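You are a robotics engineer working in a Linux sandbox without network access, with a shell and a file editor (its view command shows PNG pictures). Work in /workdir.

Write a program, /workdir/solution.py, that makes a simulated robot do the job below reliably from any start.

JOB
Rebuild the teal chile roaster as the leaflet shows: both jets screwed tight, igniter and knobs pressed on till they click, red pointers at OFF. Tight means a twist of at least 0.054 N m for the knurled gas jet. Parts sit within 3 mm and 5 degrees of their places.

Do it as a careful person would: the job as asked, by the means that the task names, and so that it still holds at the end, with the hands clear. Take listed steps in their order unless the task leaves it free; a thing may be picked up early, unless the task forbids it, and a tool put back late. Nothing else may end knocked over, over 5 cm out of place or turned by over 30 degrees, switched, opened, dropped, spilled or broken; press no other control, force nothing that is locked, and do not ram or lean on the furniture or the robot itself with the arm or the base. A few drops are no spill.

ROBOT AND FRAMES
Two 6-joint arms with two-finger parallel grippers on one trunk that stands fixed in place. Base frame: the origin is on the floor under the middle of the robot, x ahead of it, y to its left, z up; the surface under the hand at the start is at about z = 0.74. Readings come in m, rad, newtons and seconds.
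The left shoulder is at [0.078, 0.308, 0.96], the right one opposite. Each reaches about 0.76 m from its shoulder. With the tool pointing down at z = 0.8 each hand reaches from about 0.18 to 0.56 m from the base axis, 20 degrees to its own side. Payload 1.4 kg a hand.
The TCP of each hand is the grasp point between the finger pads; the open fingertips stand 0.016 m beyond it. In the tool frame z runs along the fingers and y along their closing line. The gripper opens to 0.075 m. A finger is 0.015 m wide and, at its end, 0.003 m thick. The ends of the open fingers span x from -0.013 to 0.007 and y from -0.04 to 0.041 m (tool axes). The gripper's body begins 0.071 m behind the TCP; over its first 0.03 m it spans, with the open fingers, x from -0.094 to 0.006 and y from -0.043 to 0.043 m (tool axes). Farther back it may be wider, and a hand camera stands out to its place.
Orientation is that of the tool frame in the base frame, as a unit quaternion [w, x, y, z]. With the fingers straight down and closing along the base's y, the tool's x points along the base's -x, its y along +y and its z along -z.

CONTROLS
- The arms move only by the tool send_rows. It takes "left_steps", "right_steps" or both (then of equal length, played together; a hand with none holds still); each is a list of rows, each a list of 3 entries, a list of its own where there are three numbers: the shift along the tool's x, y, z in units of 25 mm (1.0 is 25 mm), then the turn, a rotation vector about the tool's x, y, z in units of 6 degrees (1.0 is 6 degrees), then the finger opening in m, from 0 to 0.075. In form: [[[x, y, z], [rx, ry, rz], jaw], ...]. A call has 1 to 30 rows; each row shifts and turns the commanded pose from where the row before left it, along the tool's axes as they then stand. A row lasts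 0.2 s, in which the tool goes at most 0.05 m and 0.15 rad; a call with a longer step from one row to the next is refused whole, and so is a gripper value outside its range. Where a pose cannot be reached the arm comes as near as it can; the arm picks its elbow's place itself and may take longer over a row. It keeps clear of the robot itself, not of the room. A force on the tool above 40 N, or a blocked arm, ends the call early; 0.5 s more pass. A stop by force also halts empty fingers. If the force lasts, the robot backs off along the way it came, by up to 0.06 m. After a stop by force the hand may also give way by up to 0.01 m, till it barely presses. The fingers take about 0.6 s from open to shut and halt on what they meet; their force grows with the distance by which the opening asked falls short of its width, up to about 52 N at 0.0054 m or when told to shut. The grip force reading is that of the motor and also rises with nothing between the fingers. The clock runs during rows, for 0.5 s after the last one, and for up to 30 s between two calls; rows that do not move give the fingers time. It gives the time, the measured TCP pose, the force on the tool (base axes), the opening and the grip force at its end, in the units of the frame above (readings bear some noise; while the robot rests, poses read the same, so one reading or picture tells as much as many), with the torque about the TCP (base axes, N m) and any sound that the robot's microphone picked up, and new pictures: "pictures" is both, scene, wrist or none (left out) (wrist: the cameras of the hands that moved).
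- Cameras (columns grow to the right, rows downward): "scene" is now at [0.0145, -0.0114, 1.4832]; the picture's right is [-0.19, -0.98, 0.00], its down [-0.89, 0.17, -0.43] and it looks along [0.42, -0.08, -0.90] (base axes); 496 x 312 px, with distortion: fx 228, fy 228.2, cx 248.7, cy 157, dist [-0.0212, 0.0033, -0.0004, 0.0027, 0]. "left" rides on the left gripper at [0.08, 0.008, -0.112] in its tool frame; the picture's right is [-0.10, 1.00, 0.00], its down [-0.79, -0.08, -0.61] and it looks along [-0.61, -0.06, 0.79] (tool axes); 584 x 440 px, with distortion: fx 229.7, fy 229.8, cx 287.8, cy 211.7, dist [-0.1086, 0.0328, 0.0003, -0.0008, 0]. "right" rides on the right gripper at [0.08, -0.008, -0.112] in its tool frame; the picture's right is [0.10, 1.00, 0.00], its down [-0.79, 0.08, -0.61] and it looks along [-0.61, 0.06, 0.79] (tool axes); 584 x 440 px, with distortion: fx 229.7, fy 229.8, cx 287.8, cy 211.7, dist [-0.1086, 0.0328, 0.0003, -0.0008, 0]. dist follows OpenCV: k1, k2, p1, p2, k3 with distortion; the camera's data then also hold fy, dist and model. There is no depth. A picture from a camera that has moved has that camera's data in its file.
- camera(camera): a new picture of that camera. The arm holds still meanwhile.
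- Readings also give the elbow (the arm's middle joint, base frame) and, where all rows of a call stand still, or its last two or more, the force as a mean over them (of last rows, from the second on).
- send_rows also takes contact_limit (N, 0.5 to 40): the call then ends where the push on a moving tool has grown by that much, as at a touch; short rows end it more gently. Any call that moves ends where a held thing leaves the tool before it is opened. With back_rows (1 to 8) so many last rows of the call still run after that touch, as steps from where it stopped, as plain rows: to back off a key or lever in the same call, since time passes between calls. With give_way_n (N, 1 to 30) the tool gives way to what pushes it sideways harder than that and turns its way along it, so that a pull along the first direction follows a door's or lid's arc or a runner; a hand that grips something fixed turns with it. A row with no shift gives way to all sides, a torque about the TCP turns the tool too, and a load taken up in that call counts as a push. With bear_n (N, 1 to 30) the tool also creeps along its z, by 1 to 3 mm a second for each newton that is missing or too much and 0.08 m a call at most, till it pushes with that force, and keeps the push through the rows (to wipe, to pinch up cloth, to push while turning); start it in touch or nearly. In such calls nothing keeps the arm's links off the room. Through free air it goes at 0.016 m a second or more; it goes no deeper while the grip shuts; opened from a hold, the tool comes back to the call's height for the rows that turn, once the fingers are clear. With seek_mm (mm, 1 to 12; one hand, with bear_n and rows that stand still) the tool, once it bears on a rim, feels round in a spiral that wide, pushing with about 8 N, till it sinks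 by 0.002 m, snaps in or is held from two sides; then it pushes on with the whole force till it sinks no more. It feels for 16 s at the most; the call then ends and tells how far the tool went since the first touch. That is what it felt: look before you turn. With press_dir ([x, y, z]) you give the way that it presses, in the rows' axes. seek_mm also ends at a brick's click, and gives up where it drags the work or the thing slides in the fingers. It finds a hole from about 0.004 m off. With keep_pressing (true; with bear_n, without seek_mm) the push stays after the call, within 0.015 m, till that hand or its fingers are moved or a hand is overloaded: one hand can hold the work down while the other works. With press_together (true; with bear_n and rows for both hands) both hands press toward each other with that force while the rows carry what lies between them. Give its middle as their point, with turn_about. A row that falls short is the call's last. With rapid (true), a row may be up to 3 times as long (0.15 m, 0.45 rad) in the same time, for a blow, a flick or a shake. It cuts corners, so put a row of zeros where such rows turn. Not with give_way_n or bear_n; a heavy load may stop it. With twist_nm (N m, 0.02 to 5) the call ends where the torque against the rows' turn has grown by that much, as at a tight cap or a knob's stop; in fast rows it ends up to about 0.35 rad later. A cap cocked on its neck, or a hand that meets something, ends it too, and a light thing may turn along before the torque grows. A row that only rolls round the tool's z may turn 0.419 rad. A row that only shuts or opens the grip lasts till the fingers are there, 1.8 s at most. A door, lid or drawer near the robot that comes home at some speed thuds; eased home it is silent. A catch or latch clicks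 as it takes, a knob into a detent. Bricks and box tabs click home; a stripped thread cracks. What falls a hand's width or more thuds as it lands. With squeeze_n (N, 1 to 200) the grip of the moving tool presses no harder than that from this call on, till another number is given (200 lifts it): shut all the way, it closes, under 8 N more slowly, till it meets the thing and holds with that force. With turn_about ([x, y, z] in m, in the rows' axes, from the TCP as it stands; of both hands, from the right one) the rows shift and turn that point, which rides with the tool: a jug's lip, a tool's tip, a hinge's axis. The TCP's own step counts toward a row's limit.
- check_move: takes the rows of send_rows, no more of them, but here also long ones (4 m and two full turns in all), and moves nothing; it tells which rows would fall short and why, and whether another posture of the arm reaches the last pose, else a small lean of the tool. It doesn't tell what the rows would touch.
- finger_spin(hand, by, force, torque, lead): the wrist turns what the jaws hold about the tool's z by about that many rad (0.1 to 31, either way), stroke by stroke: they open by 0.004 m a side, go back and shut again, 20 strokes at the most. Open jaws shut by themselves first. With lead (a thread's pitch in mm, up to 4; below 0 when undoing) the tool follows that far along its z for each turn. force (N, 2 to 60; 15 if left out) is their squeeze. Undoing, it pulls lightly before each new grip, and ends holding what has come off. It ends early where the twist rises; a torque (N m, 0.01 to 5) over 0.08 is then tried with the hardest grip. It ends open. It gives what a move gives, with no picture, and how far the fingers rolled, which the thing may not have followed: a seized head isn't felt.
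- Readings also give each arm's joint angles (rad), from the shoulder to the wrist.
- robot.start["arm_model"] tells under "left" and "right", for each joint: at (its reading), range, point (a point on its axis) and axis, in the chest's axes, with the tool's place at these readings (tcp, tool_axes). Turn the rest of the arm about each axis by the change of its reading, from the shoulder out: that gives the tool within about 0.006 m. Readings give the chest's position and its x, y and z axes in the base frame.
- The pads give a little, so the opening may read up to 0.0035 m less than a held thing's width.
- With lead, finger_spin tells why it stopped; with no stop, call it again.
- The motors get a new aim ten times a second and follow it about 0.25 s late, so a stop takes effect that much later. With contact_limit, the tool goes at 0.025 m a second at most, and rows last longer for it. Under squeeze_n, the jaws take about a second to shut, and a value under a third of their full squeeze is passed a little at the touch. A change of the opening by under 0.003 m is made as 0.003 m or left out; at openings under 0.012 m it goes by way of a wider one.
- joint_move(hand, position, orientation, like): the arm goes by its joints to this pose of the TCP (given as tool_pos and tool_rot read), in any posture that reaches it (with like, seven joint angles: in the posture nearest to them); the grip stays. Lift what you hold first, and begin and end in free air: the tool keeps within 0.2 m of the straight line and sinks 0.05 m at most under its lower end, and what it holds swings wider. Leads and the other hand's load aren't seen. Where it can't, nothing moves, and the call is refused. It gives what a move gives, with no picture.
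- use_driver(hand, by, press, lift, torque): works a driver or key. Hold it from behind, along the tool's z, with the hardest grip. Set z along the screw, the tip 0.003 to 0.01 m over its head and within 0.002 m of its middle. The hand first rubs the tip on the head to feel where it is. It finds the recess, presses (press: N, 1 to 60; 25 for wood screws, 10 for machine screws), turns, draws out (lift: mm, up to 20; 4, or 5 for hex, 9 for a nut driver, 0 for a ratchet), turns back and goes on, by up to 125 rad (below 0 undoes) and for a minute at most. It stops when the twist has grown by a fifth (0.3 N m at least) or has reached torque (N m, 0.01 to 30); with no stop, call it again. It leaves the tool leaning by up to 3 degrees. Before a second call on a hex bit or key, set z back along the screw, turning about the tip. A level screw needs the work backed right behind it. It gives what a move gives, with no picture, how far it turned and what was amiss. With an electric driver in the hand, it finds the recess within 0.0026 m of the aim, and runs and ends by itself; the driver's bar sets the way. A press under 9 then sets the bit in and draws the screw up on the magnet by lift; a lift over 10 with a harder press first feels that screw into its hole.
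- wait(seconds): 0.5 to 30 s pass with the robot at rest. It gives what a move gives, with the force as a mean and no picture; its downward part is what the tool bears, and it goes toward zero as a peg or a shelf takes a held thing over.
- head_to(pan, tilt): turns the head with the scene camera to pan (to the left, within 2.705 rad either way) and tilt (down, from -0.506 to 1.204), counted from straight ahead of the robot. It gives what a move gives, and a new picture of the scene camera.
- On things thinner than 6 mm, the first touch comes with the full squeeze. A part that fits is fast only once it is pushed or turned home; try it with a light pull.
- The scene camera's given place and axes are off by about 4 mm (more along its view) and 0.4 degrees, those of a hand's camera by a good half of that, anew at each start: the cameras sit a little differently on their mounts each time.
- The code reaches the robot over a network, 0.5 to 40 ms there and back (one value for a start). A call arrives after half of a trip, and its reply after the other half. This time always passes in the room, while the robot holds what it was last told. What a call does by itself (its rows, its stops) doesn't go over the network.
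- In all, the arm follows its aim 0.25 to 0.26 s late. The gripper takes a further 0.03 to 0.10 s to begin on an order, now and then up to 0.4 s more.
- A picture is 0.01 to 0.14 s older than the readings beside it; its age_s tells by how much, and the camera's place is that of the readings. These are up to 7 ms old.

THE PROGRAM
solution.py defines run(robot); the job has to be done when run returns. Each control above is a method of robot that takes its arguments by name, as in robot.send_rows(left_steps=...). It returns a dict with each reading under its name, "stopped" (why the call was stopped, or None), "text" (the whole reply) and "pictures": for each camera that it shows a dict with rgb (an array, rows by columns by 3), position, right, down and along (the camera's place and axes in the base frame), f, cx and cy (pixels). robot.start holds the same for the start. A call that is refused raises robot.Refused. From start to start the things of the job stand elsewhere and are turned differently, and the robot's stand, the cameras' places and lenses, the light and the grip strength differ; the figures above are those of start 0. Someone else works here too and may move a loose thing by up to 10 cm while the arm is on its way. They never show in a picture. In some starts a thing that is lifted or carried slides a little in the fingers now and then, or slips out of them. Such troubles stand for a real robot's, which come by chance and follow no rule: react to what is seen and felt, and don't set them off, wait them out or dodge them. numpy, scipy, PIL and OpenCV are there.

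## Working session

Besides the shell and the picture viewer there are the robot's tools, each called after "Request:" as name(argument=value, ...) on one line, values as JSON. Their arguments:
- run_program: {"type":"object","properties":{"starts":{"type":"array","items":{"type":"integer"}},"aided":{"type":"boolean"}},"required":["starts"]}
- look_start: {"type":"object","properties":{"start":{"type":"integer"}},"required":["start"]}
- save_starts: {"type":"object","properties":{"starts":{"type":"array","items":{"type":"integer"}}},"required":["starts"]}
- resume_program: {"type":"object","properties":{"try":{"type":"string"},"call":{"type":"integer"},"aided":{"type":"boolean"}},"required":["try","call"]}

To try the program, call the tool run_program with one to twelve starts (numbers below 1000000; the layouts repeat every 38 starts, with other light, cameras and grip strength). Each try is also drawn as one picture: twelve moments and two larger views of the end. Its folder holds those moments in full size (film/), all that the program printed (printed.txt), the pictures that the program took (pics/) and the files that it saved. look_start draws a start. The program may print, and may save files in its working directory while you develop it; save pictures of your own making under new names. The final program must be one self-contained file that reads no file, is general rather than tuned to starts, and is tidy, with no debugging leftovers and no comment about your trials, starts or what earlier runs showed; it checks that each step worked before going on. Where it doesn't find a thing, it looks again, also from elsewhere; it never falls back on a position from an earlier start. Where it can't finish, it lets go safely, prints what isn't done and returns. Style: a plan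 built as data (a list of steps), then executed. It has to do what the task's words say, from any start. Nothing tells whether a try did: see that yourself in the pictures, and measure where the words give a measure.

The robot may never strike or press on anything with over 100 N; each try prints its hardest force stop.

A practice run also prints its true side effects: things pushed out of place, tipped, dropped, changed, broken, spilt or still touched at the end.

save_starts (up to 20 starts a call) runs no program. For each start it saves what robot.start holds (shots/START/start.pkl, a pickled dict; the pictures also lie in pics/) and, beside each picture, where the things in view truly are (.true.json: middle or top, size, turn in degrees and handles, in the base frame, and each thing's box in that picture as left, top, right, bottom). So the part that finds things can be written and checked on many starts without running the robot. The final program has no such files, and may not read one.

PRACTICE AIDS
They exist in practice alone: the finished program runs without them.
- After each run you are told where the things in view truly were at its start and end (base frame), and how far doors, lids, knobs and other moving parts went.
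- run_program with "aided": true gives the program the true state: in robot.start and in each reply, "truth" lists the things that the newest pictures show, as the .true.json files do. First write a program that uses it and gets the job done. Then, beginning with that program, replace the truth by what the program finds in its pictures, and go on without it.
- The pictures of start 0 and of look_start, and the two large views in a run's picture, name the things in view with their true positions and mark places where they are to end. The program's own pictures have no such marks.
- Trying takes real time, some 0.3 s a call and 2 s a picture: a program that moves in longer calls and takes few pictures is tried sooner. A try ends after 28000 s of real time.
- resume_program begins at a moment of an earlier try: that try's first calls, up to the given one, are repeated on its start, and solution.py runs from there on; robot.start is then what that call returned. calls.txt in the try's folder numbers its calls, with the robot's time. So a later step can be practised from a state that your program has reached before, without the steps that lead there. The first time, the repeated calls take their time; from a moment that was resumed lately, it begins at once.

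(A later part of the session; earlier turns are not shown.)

```bash
cd /workdir; python tools/lg.py 37 1 2 464 530 | grep -v "stock" | cut -c1-190 | head -50; python tools/lg.py 37 34 2 360 530 | grep -v "stock" | cut -c1-170 | head -50
```

```text
##### 037_start1
#464 ===== seat_part press in the igniter real 1122 cpu 26
#464 route 55.23 right (443.6 -279.0 746.0 | yaw 90.8 tilt 90.0) (434.4 -263.1 758.1 | yaw 0.8 tilt 40.0)
#467 sight stand s0.91 n258 (-2.3 -1.3 -1.9 | -0.2 0.1 -0.2) 6.42 
#467 again igniter (441.8 -282.2 746.1 | yaw 88.4 tilt 89.9) s0.65 n76 | err [-0.7 -2.2 0.2] tilt 90
#469 reached (0.2 -0.0 1.0 | 0.0 -0.4 0.2)
#470 gripped 31.00 31.50 (0.4 -0.9 1.1 | 0.1 -0.4 0.1)
#471 station 49.77 False (281.0 -240.0 746.0 | yaw 45.0 tilt 90.0)
#474 sight stand s0.99 n117 (-0.6 0.9 -0.5 | -0.4 0.6 0.0) 3.10 
#474 load igniter (278.7 -237.8 764.7 | yaw 46.5 tilt 89.6) s0.64 n59 (0.3 -0.4 0.0 | 0.2 0.1 -0.9) | err [ 0.7 -2.5 -0.4] tilt 90
#478 poised (0.1 0.3 12.6 | -0.0 0.0 0.1) [0. 0.] w31.0 bend 2.28
#480 lowered (0.4 0.5 -0.3 | -0.1 -0.1 -0.0) -0.34 w31.0 bend 2.29
#483 route 23.73 right (281.3 -235.1 746.0 | yaw -0.0 tilt 90.0) (307.9 -235.1 757.3 | yaw -0.0 tilt 30.0)
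#486 again igniter (280.2 -238.4 746.0 | yaw 0.3 tilt 90.0) s0.76 n65 | err [-0.8 -2.3 -0. ] tilt 90
#490 reached (0.4 0.3 0.9 | 0.2 0.0 -0.1)
#491 gripped 10.50 10.60 (0.4 0.7 1.2 | -0.1 0.1 0.1)
#492 station 19.21 True (286.2 0.7 802.0 | yaw 97.4 tilt 0.0)
#495 sight roaster s0.33 n335 (2.7 -1.1 1.2 | 0.6 -0.5 -0.3) 8.70 | err (-1.1 0.5 0.0 | 0.0 0.0 0.4)
#495 load igniter (293.9 0.2 821.8 | yaw 96.5 tilt 1.8) s0.51 n48 (0.8 -0.4 -4.4 | 0.4 -0.8 -1.0) | err [ 2.4 -6.9 0.8] rel [ 2.6 -7.3 0.8] true [-70.6 5.8 21. ] tilt 2
#495 TROUBLE the roaster is not where it was
#502 sight roaster s0.71 n349 (1.1 1.4 -0.2 | 0.1 0.0 0.4) 3.52 | err (-1.1 0.5 0.0 | 0.0 0.0 0.4)
#502 sight board s0.97 n68 (0.4 0.3 1.3 | 0.3 0.0 0.1) 1.64 
#502 station 19.94 True (286.3 0.6 802.0 | yaw 97.4 tilt 0.0)
#505 sight roaster s0.32 n338 (3.2 -1.9 0.6 | 0.5 -0.4 -0.4) 11.10 | err (-1.1 0.5 0.0 | 0.0 0.0 0.4)
#505 load igniter (287.4 0.1 820.3 | yaw 97.7 tilt 1.0) s0.52 n48 (-0.2 -0.1 -0.0 | 0.0 -0.6 -0.1) | err [ 3.3 -7.2 0.3] rel [ 3.4 -7.6 0.3] true [-77.6 6.7 20. ] tilt 2
#509 poised (0.3 1.5 11.1 | 0.2 -0.1 -0.0) [0. 0.] w10.5 bend 2.16
#511 lowered (3.2 3.4 1.1 | 0.6 -1.2 0.4) 1.12 w10.5 bend 2.17
#517 sight roaster s0.80 n366 (0.8 1.4 -0.3 | 0.2 0.1 0.1) 2.03 | err (-1.1 0.5 0.0 | 0.0 0.0 0.4)
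#517 sight stand s0.95 n79 (1.1 0.6 0.3 | 0.0 -0.1 -0.0) 1.38 
#517 inspect igniter (282.3 6.9 801.8 | yaw 97.7 tilt 4.9) s0.59 n39 | err [-13.8 -25.3 11.7] rel [-15.8 -23.6 11.7] true [-63.5 31.2 -10. ] tilt 90
#520 sight roaster s0.68 n304 (1.3 -0.6 -0.0 | 0.0 0.6 0.1) 5.69 | err (-1.0 0.6 0.0 | 0.0 0.0 0.4)
#520 sight board s0.92 n65 (2.4 0.4 4.2 | 0.5 -0.3 -0.1) 11.54 
#520 inspect igniter (282.1 6.9 802.9 | yaw 97.7 tilt 5.1) s0.29 n49 | err [-14.1 -25.2 12.8] rel [-16.2 -23.2 12.8] true [-63.5 31.2 -10. ] tilt 90
#520 confirm [-3.2 6.6 -0.2] 4.94 0.29
#520 TROUBLE the igniter does not sit right
#522 route 0.74 left (282.4 6.6 801.8 | yaw 97.7 tilt 4.9) (279.8 6.8 831.7 | yaw 40.2 tilt 4.9)
#526 sight roaster s0.73 n331 (-0.3 -0.8 1.3 | -0.6 -0.1 -0.0) 3.71 | err (-0.8 0.4 0.0 | 0.0 0.0 0.4)
#526 sight stand s0.99 n101 (0.2 0.4 1.0 | -0.3 0.1 -0.2) 3.36 
#526 again igniter (285.9 6.5 803.4 | yaw 97.2 tilt 12.7) s0.68 n42 | err [ -8. -23.1 13. ] rel [ -9.7 -22. 13. ] true [-63.5 31.2 -10. ] tilt 90
#530 reached (-0.3 -0.7 -1.2 | 0.2 0.2 -0.2)
##### 037_start34
#360 ===== seat_part press in the igniter real 878 cpu 27
#360 route 1077.48 right (545.3 -310.7 746.0 | yaw 70.5 tilt 90.0) (551.3 -284.7 757.3 | yaw -109.5 tilt 15.0)
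#360 rake 157.07 (558.8 -280.8 764.1 | yaw -79.5 tilt 30.0) (7.9 1.5 0.0 | yaw 0.0 tilt 0.0)
#364 sight stand s0.86 n187 (1.8 2.2 1.9 | -0.7 0.5 0.2) 4.13 
#364 again igniter (546.1 -310.3 746.4 | yaw 72.1 tilt 90.0) s0.59 n56 | err [ 3. -3.1 0.4] tilt 90
#368 reached (-2.4 0.1 2.1 | -0.1 0.5 0.2)
#372 sight stand s0.87 n201 (2.0 0.2 2.4 | -0.4 0.8 0.1) 3.46 
#372 again igniter (552.3 -312.3 746.2 | yaw 68.9 tilt 90.0) s0.53 n53 | err [ 4. -3.4 0.2] tilt 90
#372 route 135.92 right (552.3 -312.3 746.0 | yaw 69.0 tilt 90.0) (560.6 -290.6 758.8 | yaw 69.0 tilt 15.0)
#372 rake 682.92 (562.0 -291.2 764.1 | yaw 54.0 tilt 15.0) (16.2 -11.8 0.0 | yaw 0.0 tilt 0.0)
#372 TROUBLE no finger gets behind the igniter
#377 sight stand s0.94 n135 (-1.2 0.1 1.2 | -0.2 0.2 -0.1) 1.91 
#377 again roasting screen (679.2 -317.0 740.2 | yaw 27.8 tilt 0.1) s0.02 n412 | err [ 38.5 143.5 -0.3] tilt 0 dyaw -64.2
#377 again pan support (499.1 -378.2 745.7 | yaw 1.2 tilt 0.1) s0.89 n75 | err [ 4.3 -2.8 0.2] tilt 0 dyaw 1.2
#377 again pan support (498.3 -418.0 745.8 | yaw -0.4 tilt 0.3) s0.84 n70 | err [ 3.8 -3.1 0.2] tilt 0 dyaw -0.4
#377 route 58.72 right (551.4 -310.8 746.0 | yaw 68.4 tilt 90.0) (556.3 -296.3 759.0 | yaw -6.6 tilt 20.0)
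#380 sight stand s0.74 n177 (-0.8 0.9 0.6 | -0.4 0.2 0.2) 2.57 
#380 again igniter (552.7 -310.7 745.9 | yaw 70.8 tilt 90.0) s0.95 n38 | err [ 4. -1.6 -0.1] tilt 90
#386 reached (0.1 1.9 0.4 | 0.2 0.2 0.2)
#387 gripped 23.20 31.50 (0.6 -1.8 0.4 | -0.4 -0.0 -0.2)
#387 TROUBLE the fingers did not close on the part
#390 route 55.34 right (552.7 -310.7 746.0 | yaw 70.8 tilt 90.0) (553.2 -294.7 759.0 | yaw -4.2 tilt 20.0)
#393 sight stand s0.72 n181 (0.6 -1.8 0.1 | -0.3 0.2 -0.2) 9.57 
#393 again igniter (547.7 -313.6 745.9 | yaw 57.7 tilt 90.0) s0.97 n30 | err [ 4.2 -3.1 -0.1] tilt 90
#399 reached (2.9 1.0 1.3 | 0.1 -0.5 0.2)
#400 gripped 22.40 31.50 (1.2 -0.7 0.8 | -0.1 -0.2 -0.1)
#400 TROUBLE the fingers did not close on the part
#403 route 85.25 right (547.7 -313.6 746.0 | yaw 57.7 tilt 90.0) (560.1 -294.0 758.8 | yaw 57.7 tilt 15.0)
#403 rake 36.65 (557.8 -296.2 764.1 | yaw 27.7 tilt 30.0) (3.7 -7.1 0.0 | yaw 0.0 tilt 0.0)
#406 sight stand s0.83 n310 (-3.0 -3.6 0.1 | -0.2 0.8 0.5) 20.20 
#406 again igniter (550.8 -316.1 746.0 | yaw 54.4 tilt 90.0) s0.26 n36 | err [ 9.1 -4. -0. ] tilt 90
#406 TROUBLE the igniter is not where it was
#411 sight roaster s0.65 n183 (1.6 0.4 -0.6 | -0.2 0.1 0.1) 2.36 | err (-1.4 -1.8 0.0 | 0.0 0.0 0.3)
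#411 sight stand s0.97 n159 (-1.0 -1.6 1.8 | -0.5 0.2 0.6) 16.01 
#411 again pan support (497.9 -379.4 746.2 | yaw 1.1 tilt 0.1) s0.67 n58 | err [ 4.2 -3. 0.7] tilt 0 dyaw 1.1
#411 route 65.39 right (541.9 -310.0 746.0 | yaw 37.2 tilt 90.0) (559.5 -296.6 759.0 | yaw 37.2 tilt 20.0)
#414 sight stand s0.90 n278 (-1.3 -2.8 0.9 | 0.1 0.7 0.4) 10.93 
#414 again igniter (543.7 -307.1 746.0 | yaw 37.3 tilt 90.0) s0.08 n46 
#414 TROUBLE the igniter is not where it was
#414 ===== stand_back real 1048 cpu 67
#415 end real 1052 cpu 67
```

```bash
cd /workdir; ls; wc -l src/*; cat src/00* src/05* src/10* src/20* src/30* 2>/dev/null
```

```text
pics
runs
shots
solution.py
src
src_old
start0
tools
v
    4 src/05_dev.py
   84 src/10_geometry.py
   45 src/20_arm.py
  174 src/30_solids.py
  196 src/40_vision.py
   80 src/50_roaster.py
   59 src/51_hand.py
   85 src/52_models.py
  133 src/54_parts.py
   87 src/60_calibration.py
  167 src/70_arm.py
  300 src/80_bench.py
  112 src/82_route.py
  323 src/84_skills.py
   31 src/90_plan.py
   77 src/95_run.py
 1957 total
def note(*a, **k):
    pass


import itertools
from dataclasses import dataclass
from functools import cache, cached_property

import cv2
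import numpy as np
from scipy.linalg import block_diag
from scipy.spatial import ConvexHull
from scipy.spatial.transform import Rotation


class Trouble(Exception):
    """A step did not work out."""


class Unseen(Trouble):
    """A thing is out of view."""


# ---------------------------------------------------------------- geometry
# Lengths are in mm, poses are 4 x 4 matrices, and a twist is a shift and a
# rotation vector in base axes, taken about the pose's own origin.

def frame(p=(0, 0, 0), w=(0, 0, 0)):
    T = np.eye(4)
    T[:3, :3] = cv2.Rodrigues(np.array(w, float))[0]
    T[:3, 3] = p
    return T


def at(x, y, z, yaw=0.0):
    return frame((x, y, z), (0, 0, np.radians(yaw)))


def inv(T):
    return np.linalg.inv(T)


def carry(T, points):
    """Points as one pose, or each of many, carries them."""
    if T.ndim > 2:
        return points @ T[..., :3, :3].swapaxes(-1, -2) + T[..., None, :3, 3]
    return np.asarray(points, float) @ T[:3, :3].T + T[:3, 3]


def twist(A, B):
    """The twist that takes pose B to pose A."""
    turn = Rotation.from_matrix(A[:3, :3] @ B[:3, :3].T).as_rotvec()
    return np.r_[A[:3, 3] - B[:3, 3], turn]


def nudge(T, d):
    out = frame(w=d[3:]) @ T
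    out[..., :3, 3] = T[..., :3, 3] + d[:3]
    return out


def raised(T, height):
    return at(0, 0, height) @ T


def yaw_of(T):
    return np.degrees(np.arctan2(T[1, 0] - T[0, 1], T[0, 0] + T[1, 1]))


def tilt_of(T):
    return np.degrees(np.arccos(np.clip(abs(T[..., 2, 2]), 0, 1)))


def wrap(angle, period=360.0):
    return (angle + period / 2) % period - period / 2


def norm(v):
    return np.linalg.norm(v, axis=-1)


def hand_pose(p, yaw=0.0, lean=0.0, side=0.0):
    """Fingers down at p, turned by yaw, their tips leaning ahead and to the left."""
    down = np.diag([-1.0, 1, -1, 1])
    return (at(*p, yaw) @ frame(w=(np.radians(side), 0, 0))
            @ frame(w=(0, -np.radians(lean), 0)) @ down)


# -------------------------------------------------------------- kinematics

SHOULDER = {"left": np.array([60.0, 300, 960]), "right": np.array([60.0, -300, 960])}
LINKS = (0.0, 20.0, 264.0, 252.2, 73.9, 0.0)    # along x, before each joint
AXES = np.eye(3)[[2, 1, 1, 1, 2, 0]]
FLANGE = frame((166.4, 0, -44), (0, np.pi / 2, 0))
LOW = np.array([-2.0, -3.0, 0.25, -1.29, -1.5, -2.05])
HIGH = np.array([2.0, 0.45, 2.7, 1.77, 1.5, 2.05])
STIFFNESS = np.array([80e3, 80e3, 80e3, 10e3, 10e3, 10e3])    # N mm / rad


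def forward(side, q):
    """Tool pose and Jacobian at the joint angles q."""
    T = frame(SHOULDER[side])
    points, axes = [], []
    for link, axis, angle in zip(LINKS, AXES, q):
        T = T @ frame((link, 0, 0), axis * angle)
        points.append(T[:3, 3])
        axes.append(T[:3, :3] @ axis)
    T = T @ FLANGE
    return T, np.vstack([np.cross(axes, T[:3, 3] - points).T, np.transpose(axes)])


def inverse(side, T, least_bend=0.0):
    """Joint angles for one pose or many.

    A pose that would stretch the elbow beyond least_bend is drawn in toward
    the shoulder at the same height."""
    x, z = T[..., :3, 0], T[..., :3, 2]
    w = T[..., :3, 3] - FLANGE[0, 3] * z + FLANGE[2, 3] * x - SHOULDER[side]
    swing = np.arctan2(w[..., 1], w[..., 0])
    out = np.stack([np.cos(swing), np.sin(swing), 0 * swing], -1)
    down = np.arctan2(-z[..., 2], (z * out).sum(-1))
    aside = np.arcsin(np.clip(np.cross(out, z)[..., 2], -1, 1))
    k = np.sin(down)[..., None] * out + np.cos(down)[..., None] * [0, 0, 1]
    roll = np.arctan2((x * np.cross(k, z)).sum(-1), -(x * k).sum(-1))
    a, b = LINKS[2:4]
    r = norm(w[..., :2]) - LINKS[1] - LINKS[4] * np.cos(down)
    h = w[..., 2] + LINKS[4] * np.sin(down)
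    r = np.minimum(r, np.sqrt(np.maximum(a * a + b * b + 2 * a * b * np.cos(least_bend) - h * h, 1)))
    bend = np.arccos(np.clip((r * r + h * h - a * a - b * b) / (2 * a * b), -1, 1))
    lift = -np.arctan2(h, r) - np.arctan2(b * np.sin(bend), a + b * np.cos(bend))
    return np.stack([swing, lift, bend, down - lift - bend, aside, roll], -1)


# ------------------------------------------------------------------ solids
# A shape is a list of tubes and convex hulls, and a body is a shape and its pose.
# Each solid gives its edges as rows of (point, tangent), points on its surface
# and in its core, its footprint, and the distance at which rays enter it.

def segment(a, b, step):
    a, b = np.array(a, float), np.array(b, float)
    count = max(1, round(norm(b - a) / step))
    share = (np.arange(count)[:, None] + 0.5) / count
    return np.hstack([a + share * (b - a), np.tile((b - a) / norm(b - a), (count, 1))])


def circle(centre, radius, step):
    count = max(8, round(2 * np.pi * radius / step))
    a = (np.arange(count) + 0.5) * 2 * np.pi / count
    c, s, zero = np.cos(a), np.sin(a), 0 * a
    return np.hstack([centre + radius * np.c_[c, s, zero], np.c_[-s, c, zero]])


def outline(corners, step):
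    return np.vstack([segment(a, b, step) for a, b in zip(corners, np.roll(corners, -1, 0))])


def carry_edges(T, edges):
    return np.hstack([carry(T, edges[:, :3]), edges[:, 3:6] @ T[:3, :3].T, edges[:, 6:]])


def shadow(points):
    return points[ConvexHull(points[:, :2]).vertices]


class Tube:
    def __init__(self, colour, outer, z0, z1, inner=0.0, pose=np.eye(4)):
        self.colour, self.outer, self.inner = colour, outer, inner
        self.z0, self.z1, self.pose, self.back = z0, z1, pose, inv(pose)

    def rims(self, step):
        return [circle((0, 0, z), r, step) for r in (self.outer, self.inner) if r
                for z in (self.z0, self.z1)]

    def points(self, step):
        return carry(self.pose, np.vstack(self.rims(step))[:, :3])

    def core(self):
        radius = (self.outer + self.inner) / 2
        heights = np.interp([0.25, 0.5, 0.75], (0, 1), (self.z0, self.z1))
        return carry(self.pose, np.vstack([circle((0, 0, z), radius, 10) for z in heights])[:, :3])

    def footprint(self, pose):
        """The outline from above, and that of the hole if there is one."""
        rims = [carry(pose @ self.pose, rim[:, :3]) for rim in self.rims(3)]
        return [shadow(np.vstack(rims[:2]))] + rims[3:]

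    def edges(self, eye, step):
        eye = carry(self.back, eye)
        edges = self.rims(step)
        if norm(eye[:2]) > self.outer:
            half = np.arccos(self.outer / norm(eye[:2]))
            for a in np.arctan2(eye[1], eye[0]) + np.array([half, -half]):
                x, y = self.outer * np.cos(a), self.outer * np.sin(a)
                edges.append(segment((x, y, self.z0), (x, y, self.z1), step))
        return carry_edges(self.pose, np.vstack(edges))

    def entry(self, eye, rays):
        o, d = carry(self.back, eye), rays @ self.back[:3, :3].T + 1e-9
        a, b = (d[:, :2] ** 2).sum(1), d[:, :2] @ o[:2]

        def within(radius):
            half = np.sqrt(np.maximum(b * b - a * (o[:2] @ o[:2] - radius ** 2), 0))
            return (-b - half) / a, (-b + half) / a

        t0, t1 = (self.z0 - o[2]) / d[:, 2], (self.z1 - o[2]) / d[:, 2]
        enter, leave = within(self.outer)
        enter = np.maximum(enter, np.minimum(t0, t1))
        leave = np.minimum(leave, np.maximum(t0, t1))
        bore_in, bore_out = within(self.inner)
        enter = np.where((enter > bore_in) & (enter < bore_out), bore_out, enter)
        return np.where((enter < leave) & (enter > 0), enter, np.inf)


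class Hull:
    def __init__(self, colour, corners):
        self.colour = colour
        hull = ConvexHull(corners)
        self.planes = np.unique(hull.equations.round(6), axis=0)
        self.creases = [hull.points[np.delete(face, k)]
                        for i, face in enumerate(hull.simplices)
                        for k, j in enumerate(hull.neighbors[i])
                        if i < j and hull.equations[i, :3] @ hull.equations[j, :3] < 0.999]
        self.corners = hull.points[hull.vertices]

    def points(self, step):
        lines = [segment(a, b, step)[:, :3] for a, b in itertools.combinations(self.corners, 2)
                 if (self.planes @ np.r_[(a + b) / 2, 1]).max() > -0.01]
        points = np.vstack([self.corners, *lines])
        _, kept = np.unique((points / step).round(), axis=0, return_index=True)
        return np.vstack([self.corners, points[kept]])

    def core(self):
        middle = self.corners.mean(0)
        points = self.points(np.ptp(self.corners, axis=0).max() / 4) - middle
        return np.vstack([middle + 0.4 * points[::2], middle + 0.85 * points])

    def footprint(self, pose):
        return [shadow(carry(pose, self.corners))]

    def edges(self, eye, step):
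        return np.vstack([segment(a, b, step) for a, b in self.creases])

    def entry(self, eye, rays):
        rate = rays @ self.planes[:, :3].T + 1e-12
        t = -(self.planes[:, :3] @ eye + self.planes[:, 3]) / rate
        enter = np.where(rate < 0, t, -np.inf).max(1)
        leave = np.where(rate > 0, t, np.inf).min(1)
        return np.where((enter < leave) & (enter > 0), enter, np.inf)


def box(colour, xs, ys, zs, pose=np.eye(4)):
    return Hull(colour, carry(pose, list(itertools.product(xs, ys, zs))))


def points_on(shape, step):
    return np.vstack([solid.points(step) for solid in shape])


def cast(bodies, eye, rays):
    """Distance and colour of what each ray meets first among these bodies."""
    depth, colour = np.full(len(rays), np.inf), np.full(len(rays), NOTHING)
    for shape, pose in bodies:
        origin, local = carry(inv(pose), eye), rays @ pose[:3, :3]
        for solid in shape:
            t = solid.entry(origin, local)
            colour[t < depth] = solid.colour
            depth = np.minimum(depth, t)
    return depth, colour


def paint(image, outlines, value, corner, step=1.0):
    """Fill a footprint in an image whose rows run along x and columns along y."""
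    cells = [((points[:, :2] - corner) / step * 16)[:, ::-1].round().astype(np.int32)
             for points in outlines]
    return cv2.fillPoly(image, cells, value, shift=4)


TABLE = 740.0


class Relief:
    """The height of everything known, on a grid of one mm."""

    CORNER, SIZE = np.array([0, -800]), np.array([1000, 1600])

    def __init__(self, bodies):
        self.maps = {0: np.full(self.SIZE, TABLE, np.float32)}
        layers = [(carry(pose, solid.points(30))[:, 2].max(), solid.footprint(pose))
                  for shape, pose in bodies for solid in shape]
        for top, outlines in sorted(layers, key=lambda layer: layer[0]):
            paint(self.maps[0], outlines, max(TABLE, top), self.CORNER)

    def height(self, points, margin=0):
        """The greatest height within a margin around each point."""
        if margin not in self.maps:
            kernel = cv2.getStructuringElement(cv2.MORPH_ELLIPSE if margin < 10 else cv2.MORPH_RECT,
                                               (2 * margin + 1,) * 2)
            self.maps[margin] = cv2.dilate(self.maps[0], kernel)
        cells = np.clip(points[..., :2] - self.CORNER + 0.5, 0, self.SIZE - 1).astype(int)
        return self.maps[margin][cells[..., 0], cells[..., 1]]

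    def clearance(self, poses, points, margin):
        """By how much the points stay above everything, at one pose or at each of many."""
        points = carry(poses, points)
        return (points[..., 2] - self.height(points, margin)).min(-1)
```

```bash
cd /workdir; cat src/40* src/50* src/51*
```

```text
# ------------------------------------------------------------------ vision

# Colours of solids. Where two meet, the edge is told by the first of them.
RED, BRASS, WHITE, BLACK, METAL, TEAL, WOOD, FINGER, NOTHING = range(9)
TABLE_GREEN = np.array([106, 128, 110], np.float32)


def ramp(x, low, high):
    return np.clip((x - low) / (high - low), 0, 1)


def camera_pose(picture):
    T = frame(1000 * np.array(picture["position"]))
    axes = np.transpose([picture["right"], picture["down"], picture["along"]])
    T[:3, :3] = Rotation.from_matrix(axes).as_matrix()
    return T


class Shot:
    """A picture, its camera's pose, and the known bodies that may hide things in it."""

    def __init__(self, picture, pose, bodies=()):
        self.rgb, self.pose, self.bodies = picture["rgb"], pose, list(bodies)
        self.focal = np.array([picture["f"], picture.get("fy", picture["f"])])
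        self.centre = np.array([picture["cx"], picture["cy"]])
        self.dist = np.array(picture.get("dist", np.zeros(5)), float)
        self.bands, self.likeness = colour_maps(self.rgb)
        self.landmarks = []    # those that were made out in it

    @property
    def eye(self):
        return self.pose[:3, 3]

    def project(self, points):
        Y = (np.asarray(points, float) - self.eye) @ self.pose[:3, :3]
        depth = np.maximum(Y[..., 2], 0.3 * norm(Y))
        x, y = Y[..., 0] / depth, Y[..., 1] / depth
        r2 = x * x + y * y
        k1, k2, p1, p2, k3 = self.dist
        gain = 1 + r2 * (k1 + r2 * (k2 + r2 * k3))
        u = x * gain + 2 * p1 * x * y + p2 * (r2 + 2 * x * x)
        v = y * gain + 2 * p2 * x * y + p1 * (r2 + 2 * y * y)
        return np.stack([u, v], -1) * self.focal + self.centre

    def rays(self, pixels):
        flat = ((np.asarray(pixels, float) - self.centre) / self.focal).reshape(-1, 1, 2)
        flat = cv2.undistortPoints(flat, np.eye(3), self.dist)[:, 0]
        rays = np.c_[flat, np.ones(len(flat))] @ self.pose[:3, :3].T
        return rays / norm(rays)[:, None]

    def inside(self, pixels, border=3):
        size = np.array(self.rgb.shape[1::-1])
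        return ((pixels >= border) & (pixels < size - border)).all(-1)

    def sample(self, image, pixels):
        """Values of an image at a two-dimensional array of pixel positions."""
        return np.concatenate([cv2.remap(image, np.float32(pixels[k:k + 30000]), None, cv2.INTER_LINEAR,
                                         borderMode=cv2.BORDER_REPLICATE)
                               for k in range(0, len(pixels), 30000)])

    def sees(self, points, shape, pose=None, slack=1.0):
        """Which points on a shape lie in the picture, unhidden. Given its pose, it hides some itself."""
        bodies = [body for body in self.bodies if body[0] is not shape]
        bodies += [] if pose is None else [(shape, pose)]
        rays = points - self.eye
        depth, _ = cast(bodies, self.eye, rays / norm(rays)[:, None])
        return self.inside(self.project(points)) & (depth > norm(rays) - slack)

    @cached_property
    def unhidden(self):
        """An image that is 1 where the hand is out of the way."""
        pixels = np.mgrid[2:self.rgb.shape[1]:4, 2:self.rgb.shape[0]:4].T
        _, colour = cast(self.bodies[:1], self.eye, self.rays(pixels))
        free = cv2.erode(np.float32(colour != FINGER).reshape(pixels.shape[:2]), np.ones((3, 3)))
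        return cv2.resize(free, self.rgb.shape[1::-1])

    def blank(self, bodies):
        """Take the colours of known bodies out, so that nothing else is found in them."""
        for shape, pose in bodies:
            for solid in shape:
                rim = cv2.convexHull(np.int32(self.project(carry(pose, solid.points(10))).round()))
                cv2.fillConvexPoly(self.likeness[solid.colour], rim, 0)
                cv2.polylines(self.likeness[solid.colour], [rim], True, 0, 4)

    def likeness_at(self, colour, points):
        """How like a colour a two-dimensional array of points looks, and which are in view."""
        pixels = self.project(points)
        seen = self.sample(self.unhidden, pixels) * self.inside(pixels)
        return self.sample(self.likeness[colour], pixels) * seen, seen


def colour_maps(rgb):
    """For each colour, a band in which it stands out and each pixel's likeness to it."""
    rgb = cv2.GaussianBlur(rgb.astype(np.float32), (0, 0), 0.7)
    r, g, b = cv2.split(rgb)
    table = rgb[(g > 1.1 * r) & (g < 1.5 * r) & (g > 1.02 * b)]
    r, g, b = cv2.split(rgb * TABLE_GREEN / np.median([*table[::20], *[TABLE_GREEN] * 50], 0))
    level = (r + g + b) / 3 + 12
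    red, yellow = (r - g) / level, (r + 0.5 * g - 1.5 * b) / (1.5 * level)
    teal, light, pale = (g + b - 2 * r) / (2 * level), np.log(level / 127), np.log((b + 12) / 122)
    tint = np.hypot(2 * red, yellow)
    bands = {RED: red / 2, BRASS: yellow, WHITE: pale, BLACK: -light, METAL: -tint,
             TEAL: teal, WOOD: red}
    grey = ramp(red, -0.125, -0.07) * ramp(tint, 0.42, 0.28)
    likeness = {RED: ramp(red, 0.3, 0.6), BRASS: ramp(yellow, 0.52, 0.68),
                WHITE: grey * ramp(tint, 0.33, 0.22) * ramp(light, -0.5, -0.1),
                BLACK: grey * ramp(light, -0.3, -0.6),
                METAL: grey * ramp(light, -0.9, -0.5), TEAL: ramp(teal, 0.35, 0.55),
                WOOD: ramp(red, 0.03, 0.12)}
    return np.dstack([bands[colour] for colour in range(FINGER)]), likeness


def edge_normals(shot, edges):
    """Pixel positions of edge points, and unit vectors toward the edges' left."""
    pixels = shot.project(edges[:, :3])
    along = shot.project(edges[:, :3] + 0.1 * edges[:, 3:6]) - pixels
    along /= norm(along)[:, None] + 1e-12
    return pixels, np.c_[along[:, 1], -along[:, 0]]


def edge_profiles(shot, image, pixels, normals, reach):
    """The image across each edge point, in half pixels, smoothed along the edge."""
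    steps = np.arange(-reach - 2, reach + 2.01, 0.5)
    across = pixels[:, None] + steps[:, None] * normals[:, None]
    along = 0.8 * np.c_[-normals[:, 1], normals[:, 0]][:, None]
    return sum(shot.sample(image, across + k * along) for k in (-1, 0, 1)) / 3


def best_peaks(response, reach):
    """Offset in pixels and weight of the best peak near the middle of each row."""
    steps = 0.5 * (np.arange(response.shape[1]) - (response.shape[1] - 1) / 2)
    middle = response[:, 1:-1]
    peaks = (middle >= response[:, :-2]) & (middle > response[:, 2:])
    merit = np.where(peaks, middle * np.exp(-(steps[1:-1] / reach) ** 2), 0)
    rows, best = np.arange(len(response)), merit.argmax(1) + 1
    before, peak, after = (response[rows, best + k] for k in (-1, 0, 1))
    found = merit.max(1) > 0
    offset = steps[best] + 0.25 * (before - after) / np.minimum(before - 2 * peak + after, -1e-9)
    return np.where(found, offset, 0), np.where(found, ramp(peak, 0, 0.15) ** 2, 0)


@dataclass
class Fit:
    pose: np.ndarray
    score: float           # the share of the model's edges that were found in place
    count: int             # how many of its edge points were in view
    information: np.ndarray


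def fit_edges(shot, model, pose, spread, reaches):
    """Move a model until its edges lie on the picture's.

    spread is the covariance of the first guess, and reaches are the distances
    in pixels over which edges are looked for, round by round. Blur may swell
    or shrink the whole outline a little, which is fitted along with the pose."""
    guess, prior = pose, block_diag(inv(spread), model.swell ** -2)
    for reach in reaches:
        try:
            points, pixels, normals, offset, weight = model.measure(shot, pose, reach)
        except Unseen:
            return Fit(guess, 0.0, 0, 0 * spread)
        shifts = np.stack([((shot.project(points + 0.1 * e) - pixels) * normals).sum(1) / 0.1
                           for e in np.eye(3)], 1)
        J = np.c_[shifts, np.cross(points - pose[:3, 3], shifts), np.ones(len(points))]
        step, pull = np.zeros(7), prior @ np.r_[twist(pose, guess), 0]
        for k in range(6):
            scale = max(0.6, 0.6 * reach * 0.7 ** k)
            robust = weight / (1 + ((offset - J @ step) / scale) ** 2) ** 2
            information = J.T @ (J * robust[:, None])
            step = np.linalg.solve(information + prior, J.T @ (robust * offset) - pull)
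        pose = nudge(pose, step[:6])
    score = weight[abs(offset - J @ step) < 1].sum() / max(20, len(weight))
    information -= np.outer(information[6], information[6]) / (information + prior)[6, 6]
    return Fit(pose, score, len(weight), information[:6, :6])


def spread(shift, height, tilt, turn):
    """Covariance of a pose from its deviations in mm and degrees."""
    return np.diag(np.r_[shift, shift, height, np.radians([tilt, tilt, turn])] ** 2)


def grid(centre, reach, step):
    """Points at height zero, in rows along x and columns along y."""
    xs, ys = (np.arange(-r, r + 1e-6, s) for r, s in np.broadcast(np.broadcast_to(reach, 2), step))
    return np.dstack(np.meshgrid(centre[0] + xs, centre[1] + ys, 0.0, indexing="ij"))


def best_apart(places, scores, apart, count):
    """Indices of the best scores whose places lie apart from each other."""
    scores, chosen = scores.copy(), []
    while len(chosen) < count and scores.max() > -np.inf:
        chosen.append(scores.argmax())
        scores[norm(places - places[chosen[-1]]) < apart] = -np.inf
    return chosen


# ------------------------------------------------------------- the roaster
# Its frame: origin in the middle of the burner on the top face, x toward the
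# back, y to the left of someone who stands at the knobs.

STUDS = [(0.0, 22.3), (0.0, -22.3)]
SOCKET = (-75.1, 0.0)
STEMS = [(-139.8, 56.0), (-139.8, -56.0)]
SLOT_ANGLES = (45, 135, 225, 315)


class Roaster:
    name, level, swell = "roaster", 800.0, 0.001
    body = [box(TEAL, (-175, 110), (-125, 125), (-54, -1)),
            box(METAL, (-99, 104), (-118, 118), (-2, -0.7))]
    fittings = ([Tube(METAL, 45, 0, 6.6, 40.2), Tube(METAL, 9.4, 0, 8.7, pose=at(*SOCKET, 0))]
                + [Tube(BRASS, 3, 0, 9, pose=at(*p, 0)) for p in STUDS]
                + [Tube(BRASS, 3, 0, 17, pose=at(*p, 0)) for p in STEMS]
                + [box(METAL, (86, 117), (-7.5, 7.5), (0, 16.3), at(0, 0, 0, a))
                   for a in SLOT_ANGLES])
    shape = body + fittings

    def __init__(self):
        """Rows of point, tangent, band, order (1 a step, 2 a line) and sign."""
        def oblong(x0, x1, half, z, step):
            return outline(np.array([(x0, -half, z), (x1, -half, z),
                                     (x1, half, z), (x0, half, z)]), step)

        plain, dark, paint = (BLACK, 1, 0), (BLACK, 1, 1), (BLACK, 2, -1)
        marks = [(oblong(-99.2, 104.3, 118.1, -0.7, 6), (TEAL, 1, -1)),
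                 (circle((0, 0, 6.6), 45.1, 6), plain), (circle((0, 0, 6.6), 40.2, 5), plain),
                 (circle((*SOCKET, 8.7), 2.8, 2), dark), (circle((*SOCKET, 8.7), 9.4, 4), plain)]
        marks += [(carry_edges(at(0, 0, 0, a), oblong(89.6, 113.7, 3.75, 16.3, 3)), dark)
                  for a in SLOT_ANGLES]
        strokes = [(-2.1, 37.6, 7.1, 37.6), (-2.1, 31, 7.1, 31), (-2.1, 26, 7.1, 26),
                   (2.5, 35.8, 2.5, 32.8), (-0.6, -25.5, 5.2, -25.5), (-0.6, -26.5, -0.6, -30.5),
                   (27.9, 0.6, 34.3, 0.6), (34.3, -0.4, 34.3, -3.9),
                   (27.9, -6.4, 34.3, -6.4), (34.3, -7.4, 34.3, -10.9)]
        lettering = np.vstack([segment((a, b, 0), (c, d, 0), 2.5) for a, b, c, d in strokes]
                              + [circle((2.3, -35, 0), 2.9, 3), circle((31.1, 7.1, 0), 3.2, 3)])
        for stem in STEMS:
            marks += [(circle((*stem, 0.3), 6.9, 3), (BRASS, 1, 1)),
                      (carry_edges(at(*stem, 0), lettering), paint)]
        self.edges = np.vstack([np.c_[rows, np.tile(kind, (len(rows), 1))] for rows, kind in marks])

    def measure(self, shot, pose, reach):
        edges = carry_edges(pose, self.edges)
        edges = edges[shot.sees(edges[:, :3], self.shape, pose, slack=3)]
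        if len(edges) < 10:
            raise Unseen("the roaster is out of view")
        pixels, normals = edge_normals(shot, edges)
        band, order, sign = edges[:, 6].astype(int), edges[:, 7:8], edges[:, 8:9]
        profile = edge_profiles(shot, shot.bands, pixels, normals, reach)
        profile = profile[np.arange(len(edges)), :, band]
        response = np.where(order == 1, profile[:, 5:-1] - profile[:, 1:-5],
                            profile[:, 3:-3] - (profile[:, 6:] + profile[:, :-6]) / 2)
        response = np.where(sign == 0, abs(response), response * sign)
        return edges[:, :3], pixels, normals, *best_peaks(response, reach)

    def candidates(self, shot, guess, reach, step, turns, count):
        """The poses around a guess at which the teal in the picture fits best."""
        offsets, poses, scores = grid((0, 0), reach, step).reshape(-1, 3), [], []
        for turn in turns:
            pose = guess @ at(0, 0, 0, turn)
            points = carry(pose, grid((-32, 0), (216, 180), 12).reshape(-1, 3))
            points = points[shot.sees(points, self.shape, pose, slack=40)]
            if len(points) == 0:
                raise Unseen("the roaster is out of view")
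            rays = (points - shot.eye) / norm(points - shot.eye)[:, None]
            depth, colour = cast([(self.body, pose)], shot.eye, rays)
            points[colour != NOTHING] = (shot.eye + rays * depth[:, None])[colour != NOTHING]
            teal, _ = shot.likeness_at(TEAL, points + offsets[:, None])
            scores.append(teal @ np.where(colour == TEAL, 1.0, -0.7) / max(1, (colour == TEAL).sum()))
            poses += [frame(offset) @ pose for offset in offsets]
        scores, poses = np.concatenate(scores), np.array(poses)
        return poses[best_apart(poses[:, :3, 3], scores, 2 * step, count)]


ROASTER = Roaster()


# ------------------------------------------------------------- the gripper

FINGER_FACES = ([(6.5, 16), (-3, 15.5), (-12, 7), (-18, 0), (-34, -20), (6.5, -20)],    # x, z
                [(6.5, -20), (-34, -20), (-60, -40), (-100, -57), (-100, -66), (7, -66)])
HAND_BODY = [box(FINGER, (-100, 7), (-45, 45), (-101, -66)),
             box(FINGER, (-76, -12), (-32, 32), (-200, -101))]
CAMERA_BODY = box(FINGER, (62, 93), (-26, 26), (-138, -100))
HAND_CORNERS = np.array([(x, sign * y, z) for sign in (1, -1) for x, y, z in (
    (5, 22, 16), (-12, 25, 7), (-34, 31, -20), (6, 31, -20), (-60, 36, -40), (-100, 45, -57),
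    (7, 45, -66), (-100, 45, -101), (93, 26, -100), (93, 26, -138))])
PADS = at(1.5, 0, 12.5)    # where the fingertips hold small things


def finger_part(face, opening):
    corners = np.array([(x, opening / 2 + y, z) for x, z in face
                        for y in (0, np.interp(-z, (-16, 20, 66), (2.5, 11, 24)))])
    return [Hull(FINGER, corners * (1, sign, 1)) for sign in (1, -1)]


@cache
def hand_shape(opening):
    """The gripper in the tool frame, without its camera."""
    return [solid for face in FINGER_FACES for solid in finger_part(face, opening)] + HAND_BODY


@cache
def hand_points(opening):
    """Points on the two fingertips, and on the rest of the hand."""
    shape = hand_shape(opening)
    return points_on(shape[:2], 5), points_on(shape[2:] + [CAMERA_BODY], 18)


def pinch(point, yaw, lean=0.0):
    """The hand pose whose fingertips straddle an upright line and just reach down to a point."""
    rise = 3.5 * np.cos(np.radians(lean)) + 5 * abs(np.sin(np.radians(lean)))
    return hand_pose(np.add(point, (0, 0, rise)), yaw, lean) @ inv(PADS)


class Fingers:
    """The outline of both fingers as their own camera sees it."""

    RIM = np.array([(-34, 0, -25), (-25.1, 0, -12), (-17.8, 0, 0), (-11.6, 0, 7), (-7.2, 0, 12),
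                    (-2.9, 0, 15), (4.2, 0.9, 16), (6.2, 2.2, 16), (5, 3.7, 14), (5, 4.8, 8),
                    (5, 6.2, 0), (5, 8.6, -12), (5, 12.2, -20), (5, 16.3, -30), (5, 20.6, -40)])

    swell = 0.001

    def __init__(self, opening):
        rims = [(self.RIM + (0, opening / 2, 0)) * (1, sign, 1) for sign in (1, -1)]
        self.edges = np.vstack([segment(a, b, 2.5) for rim in rims for a, b in zip(rim, rim[1:])])

    def measure(self, shot, pose, reach):
        edges = carry_edges(pose, self.edges)
        pixels, normals = edge_normals(shot, edges)
        profile = edge_profiles(shot, np.exp(-shot.bands[..., BLACK] / 2), pixels, normals, reach)
        response = 2 * abs(profile[:, 5:-1] - profile[:, 1:-5]) / profile.mean(1, keepdims=True)
        return edges[:, :3], pixels, normals, *best_peaks(response, reach)
```

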